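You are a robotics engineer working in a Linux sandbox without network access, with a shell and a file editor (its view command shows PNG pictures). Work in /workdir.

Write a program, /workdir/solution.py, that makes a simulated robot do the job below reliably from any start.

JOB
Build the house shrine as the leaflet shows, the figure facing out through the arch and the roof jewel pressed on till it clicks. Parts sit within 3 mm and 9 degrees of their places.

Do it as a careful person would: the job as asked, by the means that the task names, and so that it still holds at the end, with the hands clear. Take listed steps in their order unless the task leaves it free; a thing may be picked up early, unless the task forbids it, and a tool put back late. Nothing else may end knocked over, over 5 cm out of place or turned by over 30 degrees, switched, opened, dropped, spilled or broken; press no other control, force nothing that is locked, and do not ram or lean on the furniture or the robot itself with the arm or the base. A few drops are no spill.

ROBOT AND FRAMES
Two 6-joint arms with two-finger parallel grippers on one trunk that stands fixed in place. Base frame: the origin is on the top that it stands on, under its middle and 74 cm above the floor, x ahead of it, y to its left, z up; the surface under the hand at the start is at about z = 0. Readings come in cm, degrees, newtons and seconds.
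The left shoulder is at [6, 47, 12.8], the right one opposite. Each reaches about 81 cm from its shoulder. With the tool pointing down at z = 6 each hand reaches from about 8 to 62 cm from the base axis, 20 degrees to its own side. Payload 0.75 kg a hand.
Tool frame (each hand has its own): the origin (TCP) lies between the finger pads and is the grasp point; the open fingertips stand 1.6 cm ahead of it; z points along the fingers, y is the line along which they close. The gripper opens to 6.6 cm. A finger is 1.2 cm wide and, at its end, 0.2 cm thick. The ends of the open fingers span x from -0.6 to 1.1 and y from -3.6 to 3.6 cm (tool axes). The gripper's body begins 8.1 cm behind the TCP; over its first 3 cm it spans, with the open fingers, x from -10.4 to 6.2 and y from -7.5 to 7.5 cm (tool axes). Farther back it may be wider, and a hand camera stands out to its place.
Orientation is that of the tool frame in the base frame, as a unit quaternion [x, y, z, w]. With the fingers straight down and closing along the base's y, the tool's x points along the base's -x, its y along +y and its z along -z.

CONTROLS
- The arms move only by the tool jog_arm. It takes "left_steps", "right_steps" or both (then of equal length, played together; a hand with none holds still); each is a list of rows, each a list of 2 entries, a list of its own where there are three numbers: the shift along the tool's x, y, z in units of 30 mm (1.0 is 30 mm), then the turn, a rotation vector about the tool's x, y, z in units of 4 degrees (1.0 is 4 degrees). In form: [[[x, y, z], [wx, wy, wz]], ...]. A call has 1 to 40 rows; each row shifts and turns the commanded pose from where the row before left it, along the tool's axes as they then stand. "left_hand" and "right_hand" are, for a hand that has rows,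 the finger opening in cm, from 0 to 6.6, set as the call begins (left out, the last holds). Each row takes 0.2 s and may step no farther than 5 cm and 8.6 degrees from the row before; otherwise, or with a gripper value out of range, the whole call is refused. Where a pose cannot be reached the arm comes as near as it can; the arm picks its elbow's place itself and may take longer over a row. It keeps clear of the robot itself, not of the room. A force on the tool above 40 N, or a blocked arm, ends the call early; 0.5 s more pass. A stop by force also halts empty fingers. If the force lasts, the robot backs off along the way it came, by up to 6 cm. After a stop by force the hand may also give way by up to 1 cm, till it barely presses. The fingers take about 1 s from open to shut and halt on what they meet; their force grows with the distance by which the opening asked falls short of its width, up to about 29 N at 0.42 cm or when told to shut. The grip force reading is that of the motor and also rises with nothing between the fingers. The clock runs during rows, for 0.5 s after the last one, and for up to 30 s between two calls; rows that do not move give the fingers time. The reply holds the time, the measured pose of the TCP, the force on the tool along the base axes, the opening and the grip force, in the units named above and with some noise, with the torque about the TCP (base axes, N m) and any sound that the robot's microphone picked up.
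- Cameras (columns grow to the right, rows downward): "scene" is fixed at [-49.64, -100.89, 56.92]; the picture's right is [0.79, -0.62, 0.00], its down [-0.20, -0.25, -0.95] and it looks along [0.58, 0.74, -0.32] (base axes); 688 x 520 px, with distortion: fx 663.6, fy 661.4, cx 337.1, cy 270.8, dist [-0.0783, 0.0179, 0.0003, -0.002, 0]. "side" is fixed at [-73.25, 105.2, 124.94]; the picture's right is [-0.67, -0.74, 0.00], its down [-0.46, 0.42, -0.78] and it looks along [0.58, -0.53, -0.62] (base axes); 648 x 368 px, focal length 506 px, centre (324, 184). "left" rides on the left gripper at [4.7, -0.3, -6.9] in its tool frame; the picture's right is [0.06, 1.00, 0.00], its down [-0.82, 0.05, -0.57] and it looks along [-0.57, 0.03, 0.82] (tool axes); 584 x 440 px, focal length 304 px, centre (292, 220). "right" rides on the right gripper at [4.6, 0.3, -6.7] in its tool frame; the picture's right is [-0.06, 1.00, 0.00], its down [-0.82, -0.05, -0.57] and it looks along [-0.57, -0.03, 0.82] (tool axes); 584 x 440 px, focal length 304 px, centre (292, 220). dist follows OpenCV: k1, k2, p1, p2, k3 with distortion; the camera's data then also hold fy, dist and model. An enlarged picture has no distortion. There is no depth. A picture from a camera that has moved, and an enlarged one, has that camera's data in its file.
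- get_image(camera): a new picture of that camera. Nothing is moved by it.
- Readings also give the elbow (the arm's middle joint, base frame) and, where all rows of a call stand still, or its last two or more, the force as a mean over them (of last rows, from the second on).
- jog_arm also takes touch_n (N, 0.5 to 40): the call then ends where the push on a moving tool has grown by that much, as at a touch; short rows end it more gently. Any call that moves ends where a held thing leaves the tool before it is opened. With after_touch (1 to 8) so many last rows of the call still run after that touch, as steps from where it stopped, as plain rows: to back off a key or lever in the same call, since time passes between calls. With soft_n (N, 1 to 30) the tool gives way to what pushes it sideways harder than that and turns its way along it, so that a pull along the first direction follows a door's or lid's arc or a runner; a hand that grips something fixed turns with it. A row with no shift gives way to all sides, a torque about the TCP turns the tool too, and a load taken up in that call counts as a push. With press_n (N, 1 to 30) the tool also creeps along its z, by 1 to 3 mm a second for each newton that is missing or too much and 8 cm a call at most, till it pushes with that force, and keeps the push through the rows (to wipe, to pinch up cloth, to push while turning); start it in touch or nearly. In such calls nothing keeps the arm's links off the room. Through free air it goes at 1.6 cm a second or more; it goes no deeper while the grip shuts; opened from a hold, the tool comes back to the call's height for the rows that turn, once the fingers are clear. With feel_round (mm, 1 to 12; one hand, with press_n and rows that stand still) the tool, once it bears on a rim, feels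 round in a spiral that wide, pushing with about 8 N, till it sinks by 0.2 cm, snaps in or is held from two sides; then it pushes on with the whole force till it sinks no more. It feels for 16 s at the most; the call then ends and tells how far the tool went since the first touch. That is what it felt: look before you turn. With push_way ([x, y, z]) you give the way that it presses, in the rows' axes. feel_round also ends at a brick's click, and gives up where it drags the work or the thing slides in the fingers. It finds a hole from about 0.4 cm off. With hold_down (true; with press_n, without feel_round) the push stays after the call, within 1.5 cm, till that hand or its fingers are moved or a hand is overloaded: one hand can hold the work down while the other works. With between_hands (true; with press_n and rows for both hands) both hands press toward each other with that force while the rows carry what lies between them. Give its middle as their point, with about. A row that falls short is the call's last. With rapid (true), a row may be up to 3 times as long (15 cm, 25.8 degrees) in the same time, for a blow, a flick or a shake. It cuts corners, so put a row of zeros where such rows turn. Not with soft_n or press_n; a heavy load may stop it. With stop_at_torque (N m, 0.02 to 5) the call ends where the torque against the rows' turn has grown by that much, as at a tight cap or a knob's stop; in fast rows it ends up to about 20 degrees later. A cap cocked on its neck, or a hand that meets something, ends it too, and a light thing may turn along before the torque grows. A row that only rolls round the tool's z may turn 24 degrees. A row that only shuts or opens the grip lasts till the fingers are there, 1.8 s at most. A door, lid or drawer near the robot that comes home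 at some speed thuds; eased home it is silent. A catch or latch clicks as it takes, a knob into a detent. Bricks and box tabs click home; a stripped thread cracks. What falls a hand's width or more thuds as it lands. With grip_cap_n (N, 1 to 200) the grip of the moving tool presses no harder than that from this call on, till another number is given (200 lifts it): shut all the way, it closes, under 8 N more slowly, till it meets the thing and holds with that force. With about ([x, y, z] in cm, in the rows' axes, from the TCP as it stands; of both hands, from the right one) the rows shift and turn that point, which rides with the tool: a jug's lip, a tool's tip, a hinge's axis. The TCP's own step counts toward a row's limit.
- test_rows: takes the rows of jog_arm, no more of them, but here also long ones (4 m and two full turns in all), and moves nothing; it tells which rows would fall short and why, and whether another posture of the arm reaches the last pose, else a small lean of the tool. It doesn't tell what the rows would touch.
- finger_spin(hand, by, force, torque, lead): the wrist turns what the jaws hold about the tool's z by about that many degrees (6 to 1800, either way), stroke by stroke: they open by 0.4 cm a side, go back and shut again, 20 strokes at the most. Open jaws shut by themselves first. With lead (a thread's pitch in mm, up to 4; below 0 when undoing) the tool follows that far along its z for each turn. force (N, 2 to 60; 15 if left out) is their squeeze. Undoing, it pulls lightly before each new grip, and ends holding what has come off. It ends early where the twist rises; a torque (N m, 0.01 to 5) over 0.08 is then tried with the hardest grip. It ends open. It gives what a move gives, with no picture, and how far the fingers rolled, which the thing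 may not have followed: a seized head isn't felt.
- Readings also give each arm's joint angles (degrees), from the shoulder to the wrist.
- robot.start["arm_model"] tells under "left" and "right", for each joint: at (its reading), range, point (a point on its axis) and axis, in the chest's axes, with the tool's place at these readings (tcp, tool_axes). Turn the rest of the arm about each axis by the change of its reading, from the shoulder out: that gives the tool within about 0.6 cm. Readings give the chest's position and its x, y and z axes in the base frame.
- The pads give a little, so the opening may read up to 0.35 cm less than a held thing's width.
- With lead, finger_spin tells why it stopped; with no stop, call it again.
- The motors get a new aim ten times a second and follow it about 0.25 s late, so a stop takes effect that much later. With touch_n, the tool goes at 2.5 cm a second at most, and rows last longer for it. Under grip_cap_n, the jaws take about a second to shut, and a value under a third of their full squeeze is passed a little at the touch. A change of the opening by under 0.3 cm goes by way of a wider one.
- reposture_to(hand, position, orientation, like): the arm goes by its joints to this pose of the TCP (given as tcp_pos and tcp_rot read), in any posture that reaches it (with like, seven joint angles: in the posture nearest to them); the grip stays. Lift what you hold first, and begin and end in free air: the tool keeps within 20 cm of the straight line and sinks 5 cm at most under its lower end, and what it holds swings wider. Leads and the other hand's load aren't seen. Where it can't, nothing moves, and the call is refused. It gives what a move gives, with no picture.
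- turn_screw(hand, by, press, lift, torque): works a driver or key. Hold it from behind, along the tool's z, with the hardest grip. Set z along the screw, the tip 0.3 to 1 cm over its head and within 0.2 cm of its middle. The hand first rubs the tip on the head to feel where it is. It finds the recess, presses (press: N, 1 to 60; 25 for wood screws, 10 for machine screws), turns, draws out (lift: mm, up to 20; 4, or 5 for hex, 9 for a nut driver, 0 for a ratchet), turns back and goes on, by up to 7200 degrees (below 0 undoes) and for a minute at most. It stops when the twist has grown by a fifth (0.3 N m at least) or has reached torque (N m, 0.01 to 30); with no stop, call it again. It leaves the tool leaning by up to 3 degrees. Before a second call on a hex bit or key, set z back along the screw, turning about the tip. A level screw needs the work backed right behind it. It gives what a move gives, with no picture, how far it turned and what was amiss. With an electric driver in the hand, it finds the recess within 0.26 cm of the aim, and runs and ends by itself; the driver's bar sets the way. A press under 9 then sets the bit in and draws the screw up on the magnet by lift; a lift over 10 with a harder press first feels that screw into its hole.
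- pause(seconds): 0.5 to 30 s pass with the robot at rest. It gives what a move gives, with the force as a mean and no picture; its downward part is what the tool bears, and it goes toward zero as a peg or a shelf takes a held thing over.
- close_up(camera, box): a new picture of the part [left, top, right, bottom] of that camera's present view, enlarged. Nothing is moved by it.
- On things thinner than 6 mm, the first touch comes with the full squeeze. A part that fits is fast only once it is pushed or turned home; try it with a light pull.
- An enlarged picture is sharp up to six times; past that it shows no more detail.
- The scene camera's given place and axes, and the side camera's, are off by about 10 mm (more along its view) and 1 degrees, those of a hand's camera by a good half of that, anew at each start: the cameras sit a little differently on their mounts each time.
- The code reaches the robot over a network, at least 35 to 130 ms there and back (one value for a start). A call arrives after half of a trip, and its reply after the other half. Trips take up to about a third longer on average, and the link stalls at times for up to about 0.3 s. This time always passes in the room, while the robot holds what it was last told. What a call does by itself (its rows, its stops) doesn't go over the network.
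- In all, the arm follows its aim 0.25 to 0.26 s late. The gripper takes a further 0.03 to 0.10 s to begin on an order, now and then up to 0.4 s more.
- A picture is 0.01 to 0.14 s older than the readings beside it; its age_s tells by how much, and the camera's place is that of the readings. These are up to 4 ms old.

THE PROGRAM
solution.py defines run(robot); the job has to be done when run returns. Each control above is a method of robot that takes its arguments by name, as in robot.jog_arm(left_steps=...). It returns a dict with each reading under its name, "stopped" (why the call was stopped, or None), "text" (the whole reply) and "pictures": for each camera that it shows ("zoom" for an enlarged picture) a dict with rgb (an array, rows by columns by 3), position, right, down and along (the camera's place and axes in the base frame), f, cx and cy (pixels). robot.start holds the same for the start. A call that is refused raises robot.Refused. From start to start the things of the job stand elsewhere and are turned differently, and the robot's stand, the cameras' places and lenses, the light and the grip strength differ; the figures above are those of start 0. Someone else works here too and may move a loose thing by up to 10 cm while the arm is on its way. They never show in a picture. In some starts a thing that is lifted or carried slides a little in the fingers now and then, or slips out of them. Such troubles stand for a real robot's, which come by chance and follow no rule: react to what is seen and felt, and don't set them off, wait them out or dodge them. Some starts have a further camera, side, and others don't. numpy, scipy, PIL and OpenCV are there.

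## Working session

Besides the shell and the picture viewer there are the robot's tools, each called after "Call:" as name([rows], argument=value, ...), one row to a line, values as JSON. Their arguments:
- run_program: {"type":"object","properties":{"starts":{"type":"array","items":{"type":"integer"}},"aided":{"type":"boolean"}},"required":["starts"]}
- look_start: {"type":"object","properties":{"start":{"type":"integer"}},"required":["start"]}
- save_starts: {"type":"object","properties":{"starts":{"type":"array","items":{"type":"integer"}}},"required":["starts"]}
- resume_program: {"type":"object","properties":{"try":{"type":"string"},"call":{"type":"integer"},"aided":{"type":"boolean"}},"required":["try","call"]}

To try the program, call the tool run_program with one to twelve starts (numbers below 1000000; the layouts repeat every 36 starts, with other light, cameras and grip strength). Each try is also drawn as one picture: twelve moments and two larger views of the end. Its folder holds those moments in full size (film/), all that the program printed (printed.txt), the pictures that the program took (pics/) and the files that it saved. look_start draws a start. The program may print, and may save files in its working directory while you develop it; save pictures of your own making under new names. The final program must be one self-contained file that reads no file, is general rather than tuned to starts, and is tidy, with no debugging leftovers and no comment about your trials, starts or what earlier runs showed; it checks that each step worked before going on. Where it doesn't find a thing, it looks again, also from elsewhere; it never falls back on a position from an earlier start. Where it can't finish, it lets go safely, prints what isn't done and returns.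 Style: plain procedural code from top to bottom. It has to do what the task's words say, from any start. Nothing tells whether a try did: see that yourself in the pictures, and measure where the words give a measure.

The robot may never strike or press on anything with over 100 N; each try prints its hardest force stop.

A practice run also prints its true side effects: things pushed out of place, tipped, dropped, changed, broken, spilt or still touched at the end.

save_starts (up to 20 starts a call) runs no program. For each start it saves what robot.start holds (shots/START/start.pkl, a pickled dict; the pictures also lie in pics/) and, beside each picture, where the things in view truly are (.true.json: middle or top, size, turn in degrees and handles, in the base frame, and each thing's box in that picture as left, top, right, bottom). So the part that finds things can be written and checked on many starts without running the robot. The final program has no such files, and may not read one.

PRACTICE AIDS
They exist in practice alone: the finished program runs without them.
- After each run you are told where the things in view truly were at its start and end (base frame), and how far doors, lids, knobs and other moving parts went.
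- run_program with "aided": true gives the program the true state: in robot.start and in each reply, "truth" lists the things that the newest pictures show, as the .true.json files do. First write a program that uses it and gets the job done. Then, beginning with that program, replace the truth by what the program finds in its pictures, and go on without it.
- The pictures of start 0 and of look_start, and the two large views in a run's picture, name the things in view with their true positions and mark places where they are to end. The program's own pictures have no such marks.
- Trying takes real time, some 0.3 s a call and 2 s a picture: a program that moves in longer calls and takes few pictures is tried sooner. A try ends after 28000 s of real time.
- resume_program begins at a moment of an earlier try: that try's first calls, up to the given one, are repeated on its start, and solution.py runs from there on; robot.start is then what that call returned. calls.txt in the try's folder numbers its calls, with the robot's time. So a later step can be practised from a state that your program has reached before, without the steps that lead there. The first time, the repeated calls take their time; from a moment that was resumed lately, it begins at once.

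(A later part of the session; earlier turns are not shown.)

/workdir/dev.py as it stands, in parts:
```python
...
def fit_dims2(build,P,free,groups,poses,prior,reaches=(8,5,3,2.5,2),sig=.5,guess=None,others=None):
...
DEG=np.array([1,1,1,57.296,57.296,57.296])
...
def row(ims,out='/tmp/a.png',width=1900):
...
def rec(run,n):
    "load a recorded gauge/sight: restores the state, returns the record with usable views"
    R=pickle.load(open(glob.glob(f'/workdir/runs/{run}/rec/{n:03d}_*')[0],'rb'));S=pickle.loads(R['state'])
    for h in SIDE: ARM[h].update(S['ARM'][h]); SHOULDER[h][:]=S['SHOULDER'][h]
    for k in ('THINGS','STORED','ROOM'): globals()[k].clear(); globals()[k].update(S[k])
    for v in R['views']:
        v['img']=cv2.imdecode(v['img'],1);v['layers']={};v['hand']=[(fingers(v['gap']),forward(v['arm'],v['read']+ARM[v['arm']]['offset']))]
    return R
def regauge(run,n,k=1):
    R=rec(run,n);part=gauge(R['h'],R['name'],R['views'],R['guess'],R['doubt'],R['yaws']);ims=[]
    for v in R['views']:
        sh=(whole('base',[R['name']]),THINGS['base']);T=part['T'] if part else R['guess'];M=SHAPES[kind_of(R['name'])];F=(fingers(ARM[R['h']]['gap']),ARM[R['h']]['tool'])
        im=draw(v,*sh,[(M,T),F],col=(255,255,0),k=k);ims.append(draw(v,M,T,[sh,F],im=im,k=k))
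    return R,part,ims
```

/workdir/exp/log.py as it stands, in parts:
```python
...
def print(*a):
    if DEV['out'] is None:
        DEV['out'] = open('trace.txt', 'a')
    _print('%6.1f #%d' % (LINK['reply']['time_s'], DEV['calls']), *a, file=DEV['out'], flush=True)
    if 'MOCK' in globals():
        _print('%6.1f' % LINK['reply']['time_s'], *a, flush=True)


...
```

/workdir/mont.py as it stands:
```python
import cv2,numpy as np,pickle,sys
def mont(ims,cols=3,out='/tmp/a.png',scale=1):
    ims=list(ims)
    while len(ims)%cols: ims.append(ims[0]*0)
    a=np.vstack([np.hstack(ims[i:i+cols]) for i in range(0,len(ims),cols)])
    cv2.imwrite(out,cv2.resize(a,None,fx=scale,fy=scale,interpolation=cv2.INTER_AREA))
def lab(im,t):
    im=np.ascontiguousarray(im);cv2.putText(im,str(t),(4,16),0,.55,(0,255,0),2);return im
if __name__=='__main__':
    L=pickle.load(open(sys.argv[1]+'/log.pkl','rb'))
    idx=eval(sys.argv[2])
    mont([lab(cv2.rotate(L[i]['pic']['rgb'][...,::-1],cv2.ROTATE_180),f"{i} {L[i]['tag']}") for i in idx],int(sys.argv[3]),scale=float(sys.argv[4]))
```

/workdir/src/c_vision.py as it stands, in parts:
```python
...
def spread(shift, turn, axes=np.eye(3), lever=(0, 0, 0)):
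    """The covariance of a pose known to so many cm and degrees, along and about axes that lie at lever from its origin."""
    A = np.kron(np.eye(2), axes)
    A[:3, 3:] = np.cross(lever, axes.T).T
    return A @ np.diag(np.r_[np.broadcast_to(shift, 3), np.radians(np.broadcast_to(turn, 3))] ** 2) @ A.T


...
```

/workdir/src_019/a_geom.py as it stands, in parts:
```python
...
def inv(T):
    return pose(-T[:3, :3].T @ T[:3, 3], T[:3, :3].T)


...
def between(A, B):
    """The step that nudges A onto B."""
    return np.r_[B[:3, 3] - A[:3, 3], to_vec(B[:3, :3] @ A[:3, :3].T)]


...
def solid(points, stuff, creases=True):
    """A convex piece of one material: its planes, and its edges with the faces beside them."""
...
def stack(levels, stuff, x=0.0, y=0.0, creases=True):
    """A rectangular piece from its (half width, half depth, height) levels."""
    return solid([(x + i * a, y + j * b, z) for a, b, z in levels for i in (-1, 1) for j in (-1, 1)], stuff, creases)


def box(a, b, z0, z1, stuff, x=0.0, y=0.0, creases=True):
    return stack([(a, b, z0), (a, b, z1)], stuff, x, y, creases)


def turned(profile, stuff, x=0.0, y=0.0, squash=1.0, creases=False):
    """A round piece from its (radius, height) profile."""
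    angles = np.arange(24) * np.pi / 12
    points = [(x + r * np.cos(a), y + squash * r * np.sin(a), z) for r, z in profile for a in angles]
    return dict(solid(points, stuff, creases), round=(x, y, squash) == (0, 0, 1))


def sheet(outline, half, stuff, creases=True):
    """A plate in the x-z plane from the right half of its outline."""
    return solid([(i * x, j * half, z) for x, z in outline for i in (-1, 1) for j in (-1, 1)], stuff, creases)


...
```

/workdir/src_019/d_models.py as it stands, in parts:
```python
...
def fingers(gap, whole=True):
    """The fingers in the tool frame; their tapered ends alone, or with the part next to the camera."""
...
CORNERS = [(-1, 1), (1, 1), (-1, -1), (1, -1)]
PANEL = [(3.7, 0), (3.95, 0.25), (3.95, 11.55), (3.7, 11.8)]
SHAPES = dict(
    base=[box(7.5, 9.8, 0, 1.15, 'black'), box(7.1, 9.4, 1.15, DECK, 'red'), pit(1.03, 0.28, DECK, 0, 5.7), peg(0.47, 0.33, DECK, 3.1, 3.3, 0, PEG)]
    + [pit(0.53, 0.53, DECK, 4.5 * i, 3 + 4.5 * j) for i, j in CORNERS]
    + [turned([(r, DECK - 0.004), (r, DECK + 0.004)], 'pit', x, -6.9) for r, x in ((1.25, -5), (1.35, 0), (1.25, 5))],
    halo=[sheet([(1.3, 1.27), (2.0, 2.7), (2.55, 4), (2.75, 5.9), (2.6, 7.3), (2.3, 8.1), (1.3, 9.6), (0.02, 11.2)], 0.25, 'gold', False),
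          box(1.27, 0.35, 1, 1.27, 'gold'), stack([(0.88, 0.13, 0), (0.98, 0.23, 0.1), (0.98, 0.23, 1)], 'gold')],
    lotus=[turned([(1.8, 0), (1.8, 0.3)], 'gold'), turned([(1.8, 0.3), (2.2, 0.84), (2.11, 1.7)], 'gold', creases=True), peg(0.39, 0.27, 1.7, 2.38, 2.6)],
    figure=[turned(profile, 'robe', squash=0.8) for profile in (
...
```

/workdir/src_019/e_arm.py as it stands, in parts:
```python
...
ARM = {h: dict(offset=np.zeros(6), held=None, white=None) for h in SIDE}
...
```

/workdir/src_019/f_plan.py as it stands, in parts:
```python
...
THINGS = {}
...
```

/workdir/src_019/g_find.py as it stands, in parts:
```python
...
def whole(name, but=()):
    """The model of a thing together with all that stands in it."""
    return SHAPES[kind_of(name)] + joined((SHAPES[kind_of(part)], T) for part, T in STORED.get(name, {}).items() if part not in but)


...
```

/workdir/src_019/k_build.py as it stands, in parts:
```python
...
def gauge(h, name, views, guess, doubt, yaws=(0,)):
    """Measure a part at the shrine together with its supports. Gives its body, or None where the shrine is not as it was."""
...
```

```bash
cd /workdir; cat exp/e14.py; cat dev.py; cat mock.py
```

```text
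import os, pickle
LOG = []
_send = send


def send(h, commands, rest=0, **options):
    start, before = ARM[h]['command'].copy(), ARM[h]['q'].copy()
    stopped = _send(h, commands, rest, **options)
    LOG.append(dict(h=h, start=start, before=before, commands=np.array(commands), q=ARM[h]['q'].copy(), t=LINK['reply']['time_s'], f=LINK['reply'][h + '_ft_force'], stopped=stopped,
                    joints=LINK['reply'][h + '_joint angles']))
    return stopped


def follow(h, legs, rest=2, pace=1.0):
    rows = []
    for leg in legs:
        rows += paced(h, [rows[-1] if rows else ARM[h]['command']] + list(leg), pace)
    send(h, rows, rest)


def play(h, commands, rest=2, kick=None):
    rows = []
    for a, b in zip([ARM[h]['command']] + list(commands), commands):
        step = between(forward(h, a), forward(h, b))
        rows += list(np.linspace(a, b, 2 + int(max(norm(step[:3]) / 4.5, np.degrees(norm(step[3:])) / 7.5)))[1:])
    if kick is not None:
        rows += [rows[-1] + kick, rows[-1]]
        rest = max(rest - 2, 0)
    send(h, rows, rest)


def pinned(h, goal, point, shoulder):
    q, weights = inverse(h, goal), np.array([50, 50, 50, 0.7, 0.7, 2.0])
    q[1] = shoulder
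    for _ in range(4):
        tool, axes, points = chain(h, q)
        miss = np.r_[apply(goal, point) - apply(tool, point), np.degrees(between(tool, goal)[3:])]
        J = np.vstack([np.radians(np.cross(axes, apply(tool, point) - points).T), axes.T]) * (1, 0, 1, 1, 1, 1)
        q = q + np.linalg.lstsq(J * weights[:, None], miss * weights, rcond=None)[0]
    return q


def poise(h, goal, point, height):
    arm, wanted = ARM[h], inverse(h, goal)[1]
    for _ in range(5):
        off = wanted - arm['q'][1]
        if abs(off) < 0.4:
            break
        command = led(h, [pinned(h, raised(goal, height), point, wanted)])[0]
        command[1] = max(arm['command'][1], arm['q'][1] + 0.6) + off if off > 0 else min(arm['command'][1], arm['q'][1] - 0.6) + off
        play(h, [(arm['command'] + command) / 2, command], 1)


def frozen(h, goal, point, heights, bias):
    return [pinned(h, raised(goal, z), point, ARM[h]['q'][1]) + bias for z in heights]


KICKS = [None, np.array([0, 0.4, 0, 0, 0, 0]), np.array([0, 0, 0, 0, 0, 0.8])]


def settle2(h, goal, point, kick, misses, top=1.2):
    low, high = frozen(h, goal, point, (0, top), 0)
    back = np.where(high >= low, 1, -1)
    preload, bias = back * np.maximum(SWING - np.abs(high - low), 0), -back * DRAG
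    bias[1] = 0
    for attempt in range(5):
        stroke = np.array([(1, 1), (0.6, 0.6), (0.24, 0), (0, 0)])
        play(h, frozen(h, goal, point, stroke[:, 0] * top, bias) + stroke[:, 1:] * preload, 2, kick)
        misses.append(correction(h, goal, point)[1])
        if attempt < 4:
            bias = bias + (frozen(h, goal, point, [0], 0)[0] - ARM[h]['q']) * (1 if attempt == 0 else 0.7)
    return bias


POSES = [('right', [65, 11, 94, 0, 75, -133], 8.3), ('left', [68, 32, 65, 3, 48, -6], 11.5), ('right', [65, 2, 80, -8, 91, 49], 10.5),
         ('right', [63, 35, 59, 9, 79, -48], 8.3), ('left', [67, 27, 67, 2, 72, -6], 11.5), ('left', [70, 14, 89, -7, 85, 149], 2), ('right', [60, 12, 62, 0, 104, 90], 10.5),
         ('left', [57, -14, 125, -10, 55, 39], 2)]


def run(robot):
    connect(robot)
    seed = int(os.getcwd().split('start')[-1].split('/')[0])
    dice, trials = np.random.default_rng(seed), []
    for h in SIDE:
        follow(h, [[inverse(h, pose((22, 33 * SIDE[h], 28), aim(-35 * SIDE[h])))]])
    h = list(SIDE)[seed % 2]
    n = 0
    while n < 30:
        q = inverse(h, pose(dice.uniform((15, -5, 20), (45, 45, 34)) * (1, SIDE[h], 1), aim(dice.uniform(-120, 60) * SIDE[h], dice.uniform(-15, 35))))
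        if slack(q) > 8 and abs(q[3]) < 60 and abs(q[5]) < 150 and forward(h, (q + ARM[h]['q']) / 2)[2, 3] > 19:
            follow(h, [[q]])
            LOG[-1]['tag'] = 'random'
            n += 1
    for n, (g, q, depth) in enumerate(POSES):
        if g != h:
            continue
        for variant in dice.permutation(3):
            goal = moved(forward(h, np.array(q, float)), dice.normal(size=3) * (1, 1, 0))
            goal[2, 3] = max(goal[2, 3], 19)
            point = apply(inv(goal), goal[:3, 3] - (0, 0, depth))
            follow(h, [[inverse(h, moved(goal, dice.normal(size=3) * (3, 3, 0) + (0, 0, 4)))], [inverse(h, raised(goal, 2.2))]])
            t = dict(pose=n, variant=variant, first=len(LOG), goal=goal, point=point, h=h, arrive=correction(h, raised(goal, 2.2), point)[1], misses=[], runs=[])
            poise(h, raised(goal, -0.5), point, 2.7)
            t['poised'] = (len(LOG) - t['first'], correction(h, raised(goal, 2.2), point)[1])
            bias = settle2(h, goal, point, KICKS[variant], t['misses'])
            for a, b in ((0, -0.4), (-0.4, -0.8), (-0.8, -1.4)):
                play(h, frozen(h, goal, point, np.linspace(a, b, 3)[1:], bias), 2, KICKS[variant])
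                t['runs'].append(correction(h, raised(goal, b), point)[1])
            trials.append(t)
    pickle.dump(dict(trials=trials, log=LOG), open('L.pkl', 'wb'))
    print(' ' * 1500)
import pickle,glob,os,json
def load(names):
    for n in names: exec(compile(open(f'/workdir/src/{n}.py').read(),n,'exec'),globals())
load([os.path.basename(f)[:-3] for f in sorted(glob.glob('/workdir/src/*.py'))])
from mont import mont,lab
np.set_printoptions(precision=2,suppress=True,linewidth=170)
def white(im):
    a=im[:200].reshape(-1,3).astype(np.float32);k=(a.max(1)-a.min(1)<.25*a.mean(1))&(a.mean(1)>60)&(a.mean(1)<200)
    return np.median(a[k],0) if k.sum()>500 else np.float32([125,122,116])
def mkview(p,hand=(),w=None):
    R=np.c_[p['right'],p['down'],p['along']];U,_,V=np.linalg.svd(R)
    return dict(T=pose(p['position'],U@V),f=p['f'],c=np.array([p['cx'],p['cy']]),img=p['rgb'],layers={},hand=list(hand),white=white(p['rgb']) if w is None else w)
def draw(view,model,T,others=(),im=None,col=(0,255,0),k=1,spacing=4):
    if im is None: im=cv2.resize(view['img'][...,::-1],None,fx=k,fy=k,interpolation=cv2.INTER_CUBIC)
    m=outline(view,model,T,list(others)+view['hand'],spacing)
    for u in project(view,apply(T,m['points']))*k-.5:
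        if 0<=u[0]<im.shape[1]-1 and 0<=u[1]<im.shape[0]-1: im[int(round(u[1])),int(round(u[0]))]=col
    return im
def fit_dims(build,P,free,views,poses,reaches=(8,5,3,2.5,2),prior=None,others=None,sig=.5):
    "joint fit of dimensions and one pose per view"
    P=dict(P);P0=dict(P);poses=list(poses);G=list(poses);prior=spread(2,8) if prior is None else prior
    nf=len(free)
    for reach in reaches:
        M=build(P);dM=[build({**P,k:P[k]+1e-3}) for k in free]
        n=nf+6*len(views);H=np.zeros((n,n));g=np.zeros(n);info=[]
        for i,k in enumerate(free): H[i,i]+=1/sig**2; g[i]+=(P0[k]-P[k])/sig**2
        for v,view in enumerate(views):
            T=poses[v];m=outline(view,M,T,view['hand']+(others(v,T) if others else []),4);tg,w=match(view,m,T,reach)
            pts=apply(T,m['points']);miss=np.sum((tg-project(view,pts))*m['across'],1)
            Jp=pixel_rates(view,pts,m['across'],T[:3,3])
            J=np.zeros((len(miss),n));J[:,nf+6*v:nf+6*v+6]=Jp
            for i,Mi in enumerate(dM):
                p=np.array([Mi[s[0]]['points'][s[1]]*(1-t)+Mi[s[0]]['points'][s[2]]*t for s,t in zip(m['source'],m['t'])])
                J[:,i]=np.sum(((p-m['points'])/1e-3)@T[:3,:3].T*Jp[:,:3],1)
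            ww=w/(1+(miss/(.4*reach))**2)**2/4
            H+=J.T@(J*ww[:,None]);g+=J.T@(ww*miss)
            s=slice(nf+6*v,nf+6*v+6);H[s,s]+=prior;g[s]+=prior@between(T,G[v])
            info.append(round(float(np.mean(w*(abs(miss)<1.5))),2))
        x=np.linalg.solve(H,g)
        for i,k in enumerate(free): P[k]+=x[i]
        poses=[nudge(T,x[nf+6*v:nf+6*v+6]) for v,T in enumerate(poses)]
    sd=np.sqrt(np.diag(np.linalg.inv(H)))
    print({k:f'{P[k]:.3f}({sd[i]:.3f})' for i,k in enumerate(free)},info)
    return P,poses
def pnp(view,obj,pix):
    K=np.array([[view['f'],0,view['c'][0]],[0,view['f'],view['c'][1]],[0,0,1]])
    ok,r,t=cv2.solvePnP(np.array(obj,float),np.array(pix,float),K,None,flags=cv2.SOLVEPNP_SQPNP)
    return view['T']@pose(t.ravel(),from_vec(r.ravel()))
def search2d(view,model,T,radius=40,others=()):
    m=outline(view,model,T,list(others)+view['hand']);at=project(view,apply(T,m['points']))
    off,raw=edge_strength(view,m,at,radius*1.45);raw=raw/(raw+.05)
    g=np.arange(-radius,radius+1,2.);S=np.stack(np.meshgrid(g,g),-1).reshape(-1,2)
    k=np.clip(np.round((S@m['across'].T-off[0])/(off[1]-off[0])).astype(int),0,len(off)-1)
    s=S[raw[np.arange(len(at)),k].mean(1).argmax()]
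    c=apply(T,m['points']).mean(0);r=from_vec(np.cross(unit(c-view['T'][:3,3]),unit(rays(view,project(view,c)+s))))
    e=view['T'][:3,3];return pose(e-r@e,r)@T
def fit_dims2(build,P,free,groups,poses,prior,reaches=(8,5,3,2.5,2),sig=.5,guess=None,others=None):
    "groups: list of lists of views sharing one pose; build(P,view)"
    P=dict(P);P0=dict(P);poses=list(poses);G=list(guess or poses);nf=len(free)
    for reach in reaches:
        n=nf+6*len(groups);H=np.zeros((n,n));g=np.zeros(n);info=[]
        for i,k in enumerate(free): H[i,i]+=1/sig**2; g[i]+=(P0[k]-P[k])/sig**2
        for v,grp in enumerate(groups):
            T=poses[v];s=slice(nf+6*v,nf+6*v+6);H[s,s]+=prior;g[s]+=prior@between(T,G[v]);sh=[]
            for view in grp:
                M=build(P,view);dM=[build({**P,k:P[k]+1e-3},view) for k in free]
                m=outline(view,M,T,view['hand']+(others(view,T) if others else []),4)
                if len(m['t'])<3: continue
                tg,w=match(view,m,T,reach)
                pts=apply(T,m['points']);miss=np.sum((tg-project(view,pts))*m['across'],1)
                Jp=pixel_rates(view,pts,m['across'],T[:3,3])
                J=np.zeros((len(miss),n));J[:,s]=Jp
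                for i,Mi in enumerate(dM):
                    p=np.array([Mi[s_[0]]['points'][s_[1]]*(1-t)+Mi[s_[0]]['points'][s_[2]]*t for s_,t in zip(m['source'],m['t'])])
                    J[:,i]=np.sum(((p-m['points'])/1e-3)@T[:3,:3].T*Jp[:,:3],1)
                ww=w/(1+(miss/(.4*reach))**2)**2/4
                H+=J.T@(J*ww[:,None]);g+=J.T@(ww*miss);sh.append(np.mean(w*(abs(miss)<1.5)))
            info.append(round(float(np.mean(sh)),2))
        x=np.linalg.solve(H,g)
        for i,k in enumerate(free): P[k]+=x[i]
        poses=[nudge(T,x[nf+6*v:nf+6*v+6]) for v,T in enumerate(poses)]
    sd=np.sqrt(np.diag(np.linalg.inv(H)))
    print(' '.join(f'{k}={P[k]:.3f}({sd[i]:.3f})' for i,k in enumerate(free)),info)
    return P,poses
def readT(r,h): return pose(r[h+'_tcp_pos'],Rotation.from_quat(r[h+'_tcp_rot']).as_matrix())
DEG=np.array([1,1,1,57.296,57.296,57.296])
MOUNT0={h:pose((4.7,-0.28*s,-6.85),Rotation.from_euler('ZYZ',[176.55*s,35.1,-90],degrees=True).as_matrix()) for h,s in SIDE.items()}
def fit_mount(ls,h):
    "ls: log entries; returns camera pose in tool frame"
    T=None
    vs=[]
    for l in ls:
        v=mkview(l['pic']);v['T']=np.eye(4);v['img']=v['img'][:265];vs.append((v,l['r'][h+'_finger_gap']))
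    F=[solid(apply(inv(MOUNT0[h]),p['points']),'black',False) for p in fingers(vs[0][1],False)]
    T,s,_=locate([v for v,g in vs],F,np.eye(4),spread((.4,.4,.8),.5))
    return MOUNT0[h]@inv(T),s
def restore(path):
    "load a log of e6 kind: sets ARM/SHOULDER/THINGS, returns log with usable views"
    L=pickle.load(open(path if path.endswith('.pkl') else path+'/log.pkl','rb'))
    for h in SIDE: ARM[h].update(L['ARM'][h]); SHOULDER[h][:]=L['SHOULDER'][h]
    THINGS.clear(); THINGS.update(L['THINGS'])
    for k in ('views','close'):
        for v in L.get(k) or []:
            v['layers']={}; v['hand']=[(fingers(v['gap']),forward(v['arm'],v['read']+ARM[v['arm']]['offset']))]
    return L
_LOGS={}
def closeup(s,i,run='015'):
    "view i of a start, and the pose of its part"
    if (s,run) not in _LOGS: _LOGS[s,run]=restore(f'runs/{run}_start{s}')
    L=_LOGS[s,run];v=L['close'][i]
    for h in SIDE: ARM[h].update(L['ARM'][h]); SHOULDER[h][:]=L['SHOULDER'][h]
    if 'P' not in v:
        if v['held']:
            tool=forward(other(v['arm']),v['partner']);v['P']=tool@v['held'][1];v['hand']=v['hand']+[(fingers(v['pgap']),tool)]
        elif v['own']: v['P']=v['hand'][0][1]@v['own'][1]
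        else: v['P']=L['THINGS'].get(v['name'],v['T0'])
    return v,v['P']
def rect(v,T,w,z0,z1,k=80,axis=None,off=0,step=.5):
    e=apply(inv(T),v['T'][:3,3]);n=unit(e*(1,1,0)) if axis is None else np.array(axis,float)*np.sign(np.dot(axis,e));u=np.cross((0,0,1),n)
    X,Z=np.meshgrid(np.arange(-w,w,1/k)+.5/k,np.arange(z1,z0,-1/k)-.5/k)
    im=sample(v['img'][...,::-1].copy(),project(v,apply(T,X[...,None]*u+Z[...,None]*np.array([0,0,1])+n*off)))
    im=np.uint8(255*(im/255.)**.75);g=im.copy()
    for x in np.arange(-np.floor(w),w,step): cv2.line(g,(int((x+w)*k),0),(int((x+w)*k),im.shape[0]),(0,255,0) if abs(x-round(x))<.01 else (255,200,0))
    for z in np.arange(np.ceil(z0),z1,step):
        cv2.line(g,(0,int((z1-z)*k)),(im.shape[1],int((z1-z)*k)),(0,255,0) if abs(z-round(z))<.01 else (255,200,0))
    im=cv2.addWeighted(im,.65,g,.35,0)
    for z in np.arange(np.ceil(z0),z1): cv2.putText(im,'%d'%z,(2,int((z1-z)*k)-2),0,.45,(255,255,255))
    cv2.putText(im,'el%d'%np.degrees(np.arcsin(unit(e-(0,0,(z0+z1)/2))[2])),(im.shape[1]-60,14),0,.5,(0,0,255),2)
    return im
def row(ims,out='/tmp/a.png',width=1900):
    rows,cur=[],[]
    for im in ims:
        if cur and sum(i.shape[1]+4 for i in cur)+im.shape[1]>width: rows.append(cur);cur=[]
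        cur.append(im)
    rows.append(cur);R=[]
    for r in rows:
        H=max(i.shape[0] for i in r);a=np.hstack([cv2.copyMakeBorder(i,0,H-i.shape[0]+4,0,4,0) for i in r]);R.append(cv2.copyMakeBorder(a,0,0,0,max(0,width+4-a.shape[1]),0)[:,:width+4])
    cv2.imwrite(out,np.vstack(R))
def shrink(v,P,scale=30):
    k=min(1,scale*norm(P[:3,3]-v['T'][:3,3])/v['f'])
    return dict(v,img=cv2.resize(v['img'],None,fx=k,fy=k,interpolation=cv2.INTER_AREA),f=v['f']*k,c=v['c']*k,layers={})
def rec(run,n):
    "load a recorded gauge/sight: restores the state, returns the record with usable views"
    R=pickle.load(open(glob.glob(f'/workdir/runs/{run}/rec/{n:03d}_*')[0],'rb'));S=pickle.loads(R['state'])
    for h in SIDE: ARM[h].update(S['ARM'][h]); SHOULDER[h][:]=S['SHOULDER'][h]
    for k in ('THINGS','STORED','ROOM'): globals()[k].clear(); globals()[k].update(S[k])
    for v in R['views']:
        v['img']=cv2.imdecode(v['img'],1);v['layers']={};v['hand']=[(fingers(v['gap']),forward(v['arm'],v['read']+ARM[v['arm']]['offset']))]
    return R
def regauge(run,n,k=1):
    R=rec(run,n);part=gauge(R['h'],R['name'],R['views'],R['guess'],R['doubt'],R['yaws']);ims=[]
    for v in R['views']:
        sh=(whole('base',[R['name']]),THINGS['base']);T=part['T'] if part else R['guess'];M=SHAPES[kind_of(R['name'])];F=(fingers(ARM[R['h']]['gap']),ARM[R['h']]['tool'])
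        im=draw(v,*sh,[(M,T),F],col=(255,255,0),k=k);ims.append(draw(v,M,T,[sh,F],im=im,k=k))
    return R,part,ims
"""kinematic stand-in for the robot: python mock.py LAYOUT [exp]"""
import sys,time,types,numpy as np,cv2
import layouts as W
from layouts import *
rng=np.random.default_rng(5)
class Mock:
    class Refused(Exception): pass
    def __init__(s,n):
        layout(n);s.T={k:T.copy() for k,T in THINGS.items()};s.t=0;s.calls=0;s.pics=0;s.cpu=0
        for k in s.T:
            if k!='leaflet': s.T[k]=flat(*s.T[k][:2,3],0,yaw_of(s.T[k]))
        for o,parts in STORED0.items():
            for k,P in parts.items(): s.T[k]=s.T[o]@P
        s.a={}
        for h in SIDE:
            T=pose((33,12*SIDE[h],23),aim(0));q=inverse(h,T)
            s.a[h]=dict(q=q,cmd=T,gap=6.6,held=None,off=rng.normal(size=6)*(.4,.5,.5,1.5,2,2),mount=nudge(MOUNT0[h],rng.normal(size=6)*(.2,.2,.4,.005,.005,.005)))
        s.worst={}
        s.start=dict(s.reply(),pictures={h:s.picture(h) for h in SIDE})
    def tool(s,h): return forward(h,s.a[h]['q']+s.a[h]['off'])
    def reply(s,stopped=None,text=''):
        r=dict(stopped=stopped,text=text,time_s=round(s.t,1))
        for h,a in s.a.items():
            T=forward(h,a['q']);r.update({h+'_tcp_pos':np.round(T[:3,3],2).tolist(),h+'_tcp_rot':np.round(Rotation.from_matrix(T[:3,:3]).as_quat(),3).tolist(),h+'_finger_gap':a['gap'],h+'_gripper_force':0,h+'_ft_force':[0,0,0]})
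        return r
    def seat(s,name,P):
        L=inv(s.T['base'])@P
        return min([S for n,S in SEATS.items() if kind_of(n)==kind_of(name)],key=lambda S:norm((S-L)[:2,3]),default=pose((0,0,99)))
    def floor(s,name,P):
        if name=='base': return 0
        L=inv(s.T['base'])@P
        if abs(L[0,3])>7.5 or abs(L[1,3])>9.8: return 0
        S=s.seat(name,P);d=GRIPS[kind_of(name)].depth
        if norm(L[:2,3]-S[:2,3])>1.5: return 0
        off=(L-S)[:2,3]
        if name in PANELS: off=np.array([max(abs((inv(S)@L@pose((x,0,0)))[1,3]) for x in (-3.8,3.8))*2,(inv(S)@L)[0,3]*.7])
        return S[2,3] if norm(off)<.15 or P[2,3]<S[2,3]+d-.15 else S[2,3]+d
    def jog_arm(s,**k):
        t0=time.process_time();s.calls+=1;text=''
        for h,a in s.a.items():
            rows=k.get(h+'_steps')
            if not rows: continue
            assert len(rows)<=40
            if h+'_hand' in k:
                g=k[h+'_hand'];T=s.tool(h)
                if g==0 and not a['held']:
                    a['gap']=0.
                    for n,P in s.T.items():
                        G=GRIPS.get(kind_of(n))
                        if G:
                            p=apply(inv(P)@T,PINCH)-(0,2.7*(n=='base'),G.tip)
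                            if norm(p)<1.0:
                                print('   [mock] grasp',n,np.round(p,2));y=apply(inv(T)@P,(0,2.7*(n=='base'),G.tip))[1]
                                a['held']=(n,pose((0,-y,0))@inv(T)@P);a['gap']=G.width-.1
                elif g>0:
                    if a['held']:
                        n=a['held'][0];P=s.T[n];a['held']=None;S=s.T['base']@s.seat(n,P)
                        if norm(P[:3,3]-S[:3,3])<2:
                            print('   [mock] release',n,np.round(between(S,nearest_turn(n,P,S))*DEG,2));s.T[n]=flat(*S[:3,3],yaw_of(P))
                        else: print('   [mock] put down',n,np.round(P[:3,3],2));s.T[n]=level(P)
                    a['gap']=g
            for sh,tu in rows:
                if norm(sh)*3>5 or norm(tu)*4>8.6: raise s.Refused(f'row too long {sh} {tu}')
                a['cmd']=a['cmd']@pose(np.array(sh)*3,from_vec(np.radians(np.array(tu)*4)))
                c=inverse(h,a['cmd'])
                if norm(between(forward(h,c),a['cmd']))>.05: print('   [mock] UNREACHABLE');a['cmd']=forward(h,c)
                band=np.array([.2,.6,.5,.2,.3,.15])*(1+.12*rng.normal(size=6))
                a['q']=c+np.clip(a['q']-c,-band,band);s.t+=.2
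                if a['held']:
                    n,I=a['held'];P=s.tool(h)@I;f=s.floor(n,P)
                    if P[2,3]<f: a['q']=inverse(h,raised(s.tool(h),f-P[2,3]))-a['off']
                    s.T[n]=s.tool(h)@I
                o=other(h);ARM[o].update(q=s.a[o]['q']+s.a[o]['off'],gap=s.a[o]['gap'],held=s.a[o]['held'])
                c=clearance(h,a['q']+a['off'],hand_balls(a['gap']),obstacles(h,[a['held'][0]] if a['held'] else [],s.T))[0]
                if c<-.05 and s.worst.get(s.calls,0)>c: s.worst[s.calls]=c
            if s.calls in s.worst: print('   [mock] COLLISION',h,s.calls,round(s.worst[s.calls],2),np.round(s.tool(h)[:3,3],1))
        s.t+=.6;s.cpu+=time.process_time()-t0
        return s.reply()
    def picture(s,h,box=None):
        t0=time.process_time();s.pics+=1
        f,c=304.,np.array([292.,220.])
        if box is not None:
            k=584/(box[2]-box[0]);f*=k;c=(c-box[:2])*k
        v=dict(T=s.tool(h)@s.a[h]['mount'],f=f,c=c)
        d=rays(v,np.stack(np.meshgrid(np.arange(584)+.5,np.arange(440)+.5),-1)).astype(np.float32)
        depth=np.full((440,584),1e3,np.float32);img=np.zeros((440,584,3),np.float32)+COLOURS['table']
        for model,T in [(SHAPES[kind_of(n)],T) for n,T in s.T.items()]+[(fingers(a['gap']),s.tool(g)) for g,a in s.a.items()]:
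            eye=apply(inv(T),v['T'][:3,3])
            for piece in model:
                P=apply(T,piece['points'])
                if ((P-v['T'][:3,3])@v['T'][:3,2]).max()<.5: continue
                uv=project(v,P);(x0,y0),(x1,y1)=np.clip([uv.min(0),uv.max(0)+1],0,(584,440)).astype(int)
                if x1<=x0 or y1<=y0: continue
                N=piece['planes'][:,:3]@T[:3,:3].T;rate=d[y0:y1,x0:x1]@N.T.astype(np.float32)
                t=np.float32(-(piece['planes'][:,:3]@eye+piece['planes'][:,3]))/np.where(abs(rate)<1e-9,1e-9,rate)
                en=np.where(rate<0,t,-1e9);first=en.max(2)
                hit=(first<np.where(rate>=0,t,1e9).min(2))&(first>0)&(first<depth[y0:y1,x0:x1])
                depth[y0:y1,x0:x1][hit]=first[hit]
                img[y0:y1,x0:x1][hit]=np.outer(.85+.2*N[en.argmax(2)[hit]]@np.array([.5,.3,.8]),COLOURS[piece['stuff']])
        img=np.clip(cv2.GaussianBlur(img,(0,0),.8)+rng.normal(size=img.shape)*2,0,255).astype(np.uint8)
        R=forward(h,s.a[h]['q'])@MOUNT0[h];s.cpu+=time.process_time()-t0
        return dict(rgb=img,position=R[:3,3],right=R[:3,0],down=R[:3,1],along=R[:3,2],f=f,cx=c[0],cy=c[1])
    def get_image(s,camera): s.calls+=1;return dict(s.reply(),pictures={camera:s.picture(camera)})
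    def close_up(s,camera,box): s.calls+=1;return dict(s.reply(),pictures={'zoom':s.picture(camera,np.array(box))})
if __name__=='__main__':
    n=int(sys.argv[1]);M=Mock(n);G={'MOCK':M}
    for f in sorted(glob.glob('/workdir/src/*.py'))+sys.argv[2:]: exec(compile(open(f).read(),f,'exec'),G)
    os.makedirs(f'/tmp/mock_start{n}',exist_ok=True);os.chdir(f'/tmp/mock_start{n}')
    try: G['run'](M)
    finally: print('sim',M.t,'calls',M.calls,'pics',M.pics,'cpu',time.process_time()-M.cpu,'mock cpu',M.cpu)
```

View /workdir/start0/pics/000_scene.png

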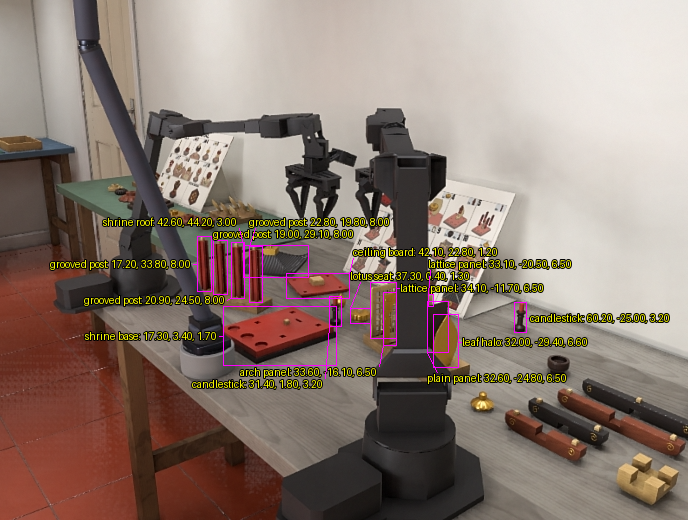

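```bash
cd /workdir; ls runs/019_start2/rec | head -40; ls runs/019_start5/rec | head -20; ls runs/019_start16/rec | head -14; grep -n "gauge" runs/019_start16/trace.txt | head -12 | cut -c1-220; cat t.py | head -40
```

```text
001_sight_figure.pkl
002_sight_figure.pkl
003_sight_base.pkl
004_sight_halo.pkl
005_gauge_halo.pkl
006_gauge_halo.pkl
007_gauge_halo.pkl
008_gauge_halo.pkl
009_gauge_halo.pkl
010_gauge_halo.pkl
011_gauge_halo.pkl
012_gauge_halo.pkl
013_gauge_halo.pkl
014_gauge_halo.pkl
015_gauge_halo.pkl
016_gauge_halo.pkl
017_gauge_halo.pkl
018_gauge_halo.pkl
019_gauge_halo.pkl
020_gauge_halo.pkl
021_gauge_halo.pkl
022_gauge_halo.pkl
023_gauge_halo.pkl
024_gauge_halo.pkl
025_gauge_halo.pkl
026_gauge_halo.pkl
027_gauge_halo.pkl
028_gauge_halo.pkl
029_gauge_halo.pkl
030_gauge_halo.pkl
031_gauge_halo.pkl
032_gauge_halo.pkl
033_gauge_halo.pkl
034_gauge_halo.pkl
001_sight_jewel.pkl
002_sight_jewel.pkl
003_sight_jewel.pkl
004_sight_base.pkl
005_sight_halo.pkl
006_gauge_halo.pkl
007_gauge_halo.pkl
008_gauge_halo.pkl
009_gauge_halo.pkl
010_gauge_halo.pkl
011_gauge_halo.pkl
012_gauge_halo.pkl
013_gauge_halo.pkl
014_gauge_halo.pkl
015_gauge_halo.pkl
016_sight_lotus.pkl
017_gauge_lotus.pkl
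001_sight_base.pkl
002_sight_halo.pkl
003_gauge_halo.pkl
004_gauge_halo.pkl
005_gauge_halo.pkl
006_gauge_halo.pkl
007_gauge_halo.pkl
008_gauge_halo.pkl
009_gauge_halo.pkl
010_gauge_halo.pkl
011_gauge_halo.pkl
012_sight_lotus.pkl
013_gauge_lotus.pkl
014_gauge_lotus.pkl
38: 375.0 #126   gauge 3 halo +++ share 0.65 suits 0.37 moved [ 0.1   0.12 -0.59  1.11 -0.52 -1.01] off [-0.31  0.08  2.77 -0.08  1.69 -0.97] sd [0.26 0.21 0.28]
40: 383.0 #131   gauge 4 halo ++ share 0.63 suits 0.49 moved [-0.34 -0.14 -0.18 -1.    1.07  1.96] off [ 0.36  0.03  1.14  0.5  -0.83  1.98] sd [0.81 0.43 0.45]
42: 400.4 #141   gauge 5 halo ++ share 0.70 suits 0.51 moved [-0.51 -0.34 -0.28 -1.55  1.16  1.5 ] off [ 0.54  0.14  1.16  1.41 -1.6   1.4 ] sd [0.98 0.52 0.53]
44: 404.0 #144   gauge 6 halo ++ share 0.76 suits 0.57 moved [ 0.1   0.03  0.07  0.27 -0.45 -0.09] off [-0.13 -0.02  1.52  0.28  0.   -0.19] sd [0.49 0.28 0.41]
48: 427.3 #153   gauge 7 halo +++ share 0.46 suits 0.37 moved [ 0.16  0.03  0.17  0.12 -0.67  0.25] off [-0.16 -0.04  1.62 -0.14  0.51  0.21] sd [0.57 0.3  0.3 ]
50: 439.6 #160   gauge 8 halo ++ share 0.70 suits 0.38 moved [ 0.42  0.11  0.05  0.65  0.01 -2.62] off [-0.44  0.    1.5  -0.77  0.58 -2.64] sd [0.33 0.28 0.32]
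52: 448.5 #166   gauge 9 halo ++ share 0.79 suits 0.41 moved [-0.02  0.01  0.01  0.14 -0.11  0.24] off [ 0.02 -0.05  1.44 -0.45  0.41  0.26] sd [0.27 0.24 0.27]
55: 455.8 #170   gauge 10 halo ++ share 0.72 suits 0.46 moved [-0.07 -0.16 -0.13 -1.08  1.22 -0.32] off [-0.01  0.12 -0.18  0.25 -0.86 -0.34] sd [0.46 0.48 0.34]
56: 461.9 #175   gauge 11 halo ++ share 0.69 suits 0.45 moved [ 0.01 -0.07 -0.15 -0.05  0.94 -0.63] off [ 0.01  0.07 -0.15 -0.22 -0.92 -0.63] sd [0.38 0.4  0.29]
63: 513.9 #192   gauge 13 lotus ++- share 0.87 suits 0.43 moved [-0.07 -0.04  0.   -0.57  0.73  2.77] off [-0.1  -0.68  3.26  0.91  0.13  2.91] sd [0.23 0.34 0.26]
65: 523.7 #197   gauge 14 lotus ++ share 0.43 suits 0.46 moved [-0.01 -0.31  0.2   0.15 -0.3  -0.04] off [ 0.09  0.26  1.5  -0.94  1.04  0.13] sd [0.28 0.37 0.25]
66: 539.7 #202   gauge 15 lotus +++ share 0.76 suits 0.38 moved [-0.09 -0.05  0.17  0.01  0.07 -0.48] off [ 0.1  -0.01  1.47 -0.91  0.65 -0.32] sd [0.19 0.23 0.16]
from dev import *
import time
ims=[]
for run,n,i in (('019_start16',3,1),('019_start16',7,2),('019_start5',6,2),('019_start2',5,2),('019_start2',20,1)):
    R=rec(run,n);i=min(i,len(R['views'])-1);v=R['views'][i]
    t=time.time();b=locate([v],SHAPES['halo'],R['T'] if R['T'] is not None else R['guess'],spread(.4,2.),[(fingers(.4),ARM[R['h']]['tool'])]);print(time.time()-t,b['share'],b['suits'])
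    ims.append(rect(v,b['T'],3.2,-.5,11.5,k=70,axis=(0,1,0),off=.15))
row(ims,width=2300)
```

```bash
cd /workdir; cat > t.py <<'EOF'
from dev import *
import time
def halo(P,view=None):
    out=[(P['a0'],1.27),(P['a1'],P['z1']),(P['a2'],P['z2']),(P['a3'],P['z3']),(P['a4'],P['z4']),(P['a5'],P['z5'])]
    pts=[(i*a*k,j*t,z) for a,z in out for i in (-1,1) for j in (-1,1) for k,t in ((1,P['rim']),(.55,P['mid']))]
    return [solid(pts,'gold',False),box(P['ca'],P['cb'],1,1.27,'gold'),stack([(0.88,0.13,0),(0.98,0.23,0.1),(0.98,0.23,1)],'gold')]
P=dict(a0=1.3,a1=2.5,z1=3.8,a2=2.77,z2=6.1,a3=2.3,z3=8.1,a4=1.3,z4=9.7,a5=.15,z5=11.2,rim=.15,mid=.25,ca=1.28,cb=.35)
SHAPES['halo']=halo(P)
groups,poses,fs=[],[],[]
for run,ns in (('019_start16',(3,4,6,7,8,9)),('019_start5',(6,7,8,9,10)),('019_start2',(5,8,11,14,17,20,24,28))):
    for n in ns:
        R=rec(run,n);t=time.time()
        part=gauge(R['h'],R['name'],R['views'],R['guess'],R['doubt'],R['yaws'])
        if part is None: print(run,n,None);continue
        print(run,n,len(R['views']),'share %.2f suits %.2f'%(part['share'],part['suits']),between(R['guess'],part['T'])*DEG,between(R['T'],part['T'])*DEG if R['T'] is not None else '',part['error'][:3]*10,'%.1f'%(time.time()-t))
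        F=(fingers(ARM[R['h']]['gap']),ARM[R['h']]['tool'].copy());sh=(whole('base',['halo']),THINGS['base'].copy())
        vs=[dict(v,hand=v['hand']+[F,sh],layers={}) for v in R['views'] if v.get('anchored')]
        if part['share']>.55: groups.append(vs);poses.append(part['T'])
pickle.dump((groups,poses),open('/tmp/halo.pkl','wb'))
for _ in range(2):
    P,poses=fit_dims2(halo,P,list(P),groups,poses,np.linalg.inv(spread(.3,2)),reaches=(4,3,2.5),sig=.2)
EOF
python t.py
```

```text
019_start16 3 3 share 0.67 suits 0.32 [ 0.1   0.13 -0.58  0.05 -1.26  0.79] [ 0.    0.01  0.01 -1.07 -0.75  1.79] [0.27 0.22 0.27] 3.7
019_start16 4 2 share 0.64 suits 0.46 [-0.06  0.13 -0.26  0.03 -0.72  1.8 ] [ 0.28  0.27 -0.08  1.05 -1.78 -0.15] [0.42 0.23 0.5 ] 3.3
019_start16 6 2 share 0.70 suits 0.42 [ 0.77  0.54  0.16  2.64 -3.25 -1.4 ] [ 0.67  0.51  0.1   2.37 -2.8  -1.31] [0.43 0.24 0.42] 2.1
019_start16 7 3 share 0.62 suits 0.35 [ 0.46  0.35  0.17  0.97 -0.52 -1.36] [ 0.3   0.31 -0.    0.85  0.15 -1.61] [0.29 0.19 0.26] 4.1
019_start16 8 2 share 0.73 suits 0.31 [ 0.31  0.26  0.08  1.39  0.68 -1.24] [-0.11  0.15  0.04  0.76  0.65  1.38] [0.29 0.21 0.29] 2.4
019_start16 9 2 share 0.76 suits 0.36 [-0.09  0.14  0.1   0.7   0.75  1.44] [-0.07  0.13  0.09  0.56  0.86  1.2 ] [0.27 0.23 0.28] 2.4
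019_start5 6 3 share 0.62 suits 0.48 [-0.11  0.02 -0.23  1.04  0.42 -0.64] [ 0.03  0.04 -0.03  0.58 -0.14  1.79] [0.26 0.32 0.27] 4.4
019_start5 7 2 share 0.77 suits 0.52 [-0.   -0.01 -0.07  0.54 -0.74  2.77] [-0.02  0.   -0.06 -0.04  0.39  1.71] [0.23 0.26 0.27] 3.5
019_start5 8 3 share 0.76 suits 0.42 [ 0.13 -0.82  0.03 -5.3  -0.83  0.15] [ 0.06 -0.01 -0.06 -0.03 -0.06 -0.72] [0.18 0.25 0.22] 4.1
019_start5 9 2 share 0.76 suits 0.48 [ 0.18 -0.39 -0.17 -2.38 -0.26  0.35] [ 0.04 -0.18 -0.17 -1.56  0.29  0.77] [0.19 0.39 0.3 ] 2.4
019_start5 10 2 share 0.80 suits 0.51 [ 0.02 -0.12 -0.19 -1.36  0.31  0.57] [ 0.08 -0.22 -0.17 -1.77  0.2  -0.02] [0.2  0.46 0.31] 2.5
019_start2 5 3 share 0.70 suits 0.43 [-0.07  0.04 -0.32 -0.83 -0.26 -0.11] [ 0.06 -0.   -0.09 -1.36 -0.56  2.25] [0.18 0.34 0.25] 4.6
019_start2 8 2 share 0.69 suits 0.43 [ 0.27 -0.69 -0.14 -2.3  -0.41 -0.82] [ 0.43 -0.72  0.17 -3.24 -1.98 -2.3 ] [0.19 0.43 0.54] 2.0
019_start2 11 2 share 0.66 suits 0.49 [ 0.42 -0.85  0.07 -3.98 -2.33 -1.48]  [0.2  0.31 0.26] 2.2
019_start2 14 3 share 0.74 suits 0.40 [-0.02 -0.34 -0.   -2.38  0.13  2.63] [-0.02 -0.12  0.01 -0.86  0.2   2.45] [0.16 0.26 0.27] 3.2
019_start2 17 3 share 0.65 suits 0.46 [ 0.25 -0.51 -0.22 -3.93 -1.74  2.64] [-0.02  0.    0.03  0.04  0.09  0.06] [0.17 0.28 0.23] 4.0
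019_start2 20 2 share 0.72 suits 0.39 [ 0.18  0.2   0.16  0.28 -0.97  0.94] [-0.08  0.22  0.14  0.41  0.46  1.29] [0.19 0.36 0.27] 2.3
019_start2 24 2 share 0.74 suits 0.44 [ 0.33  0.05 -0.02  0.37 -1.32 -1.65] [ 0.39 -0.21 -0.13 -0.8  -1.13 -3.43] [0.26 0.42 0.47] 2.4
019_start2 28 2 share 0.68 suits 0.43 [ 0.06  0.01 -0.04  0.58 -0.06  2.36] [ 0.01  0.02 -0.06 -0.13 -0.01  2.02] [0.21 0.37 0.23] 2.5
a0=1.340(0.011) a1=2.529(0.011) z1=3.892(0.037) a2=2.783(0.006) z2=6.105(0.034) a3=2.338(0.017) z3=7.994(0.041) a4=1.423(0.079) z4=9.455(0.115) a5=0.099(0.035) z5=11.209(0.024) rim=0.151(0.004) mid=0.222(0.006) ca=1.280(0.008) cb=0.327(0.005) [0.65, 0.76, 0.79, 0.72, 0.82, 0.81, 0.72, 0.82, 0.75, 0.75, 0.73, 0.74, 0.74, 0.69, 0.79, 0.72, 0.74, 0.74, 0.73]
a0=1.354(0.010) a1=2.538(0.011) z1=3.918(0.036) a2=2.782(0.006) z2=6.099(0.035) a3=2.365(0.017) z3=7.894(0.040) a4=1.531(0.068) z4=9.260(0.100) a5=0.068(0.032) z5=11.209(0.021) rim=0.151(0.004) mid=0.203(0.006) ca=1.280(0.008) cb=0.316(0.005) [0.66, 0.81, 0.78, 0.73, 0.84, 0.85, 0.77, 0.88, 0.78, 0.8, 0.76, 0.73, 0.74, 0.68, 0.83, 0.74, 0.75, 0.76, 0.76]
```

```bash
cd /workdir; python - <<'EOF'
import re
s=open('src/d_models.py').read()
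old=s[s.index("    halo=[sheet(["):s.index("    lotus=[turned(")]
new='''    halo=[solid([(i * a * share, j * b, z) for a, z in LEAF for share, b in ((1, 0.15), (0.55, 0.21)) for i, j in CORNERS], 'gold', False),
          box(1.28, 0.32, 1, 1.27, 'gold'), stack([(0.88, 0.13, 0), (0.98, 0.23, 0.1), (0.98, 0.23, 1)], 'gold')],
'''
s=s.replace(old,new).replace("PANEL = [(3.7, 0)","LEAF = [(1.35, 1.27), (2.54, 3.9), (2.78, 6.1), (2.36, 7.9), (1.5, 9.3), (0.07, 11.2)]\nPANEL = [(3.7, 0)")
open('src/d_models.py','w').write(s)
EOF
cat > t.py <<'EOF'
from dev import *
ims=[]
for run,n in (('019_start16',4),('019_start16',6),('019_start16',7),('019_start2',8)):
    R,part,im=regauge(run,n)
    print(run,n,'share %.2f suits %.2f'%(part['share'],part['suits']),between(R['guess'],part['T'])*DEG,part['error'][:3]*10,part['counts'].T)
    ims+=im
row(ims,width=1800)
EOF
python t.py
```

```text
019_start16 4 share 0.78 suits 0.47 [-0.05  0.09 -0.23 -0.27 -0.91  1.74] [0.45 0.24 0.55] [[ 68.1  122.49]
 [ 76.   167.  ]]
019_start16 6 share 0.80 suits 0.47 [ 0.76  0.49  0.28  2.14 -3.11 -1.6 ] [0.42 0.24 0.4 ] [[ 69.48 128.72]
 [ 76.   173.  ]]
019_start16 7 share 0.77 suits 0.33 [ 0.45  0.3   0.37  0.74 -0.46 -1.63] [0.25 0.18 0.21] [[ 54.88 127.65 122.81]
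 [ 64.   170.   163.  ]]
019_start2 8 share 0.77 suits 0.45 [ 0.23 -0.7  -0.12 -2.42 -0.06 -0.81] [0.17 0.34 0.37] [[ 66.91 107.5 ]
 [ 96.   131.  ]]
```

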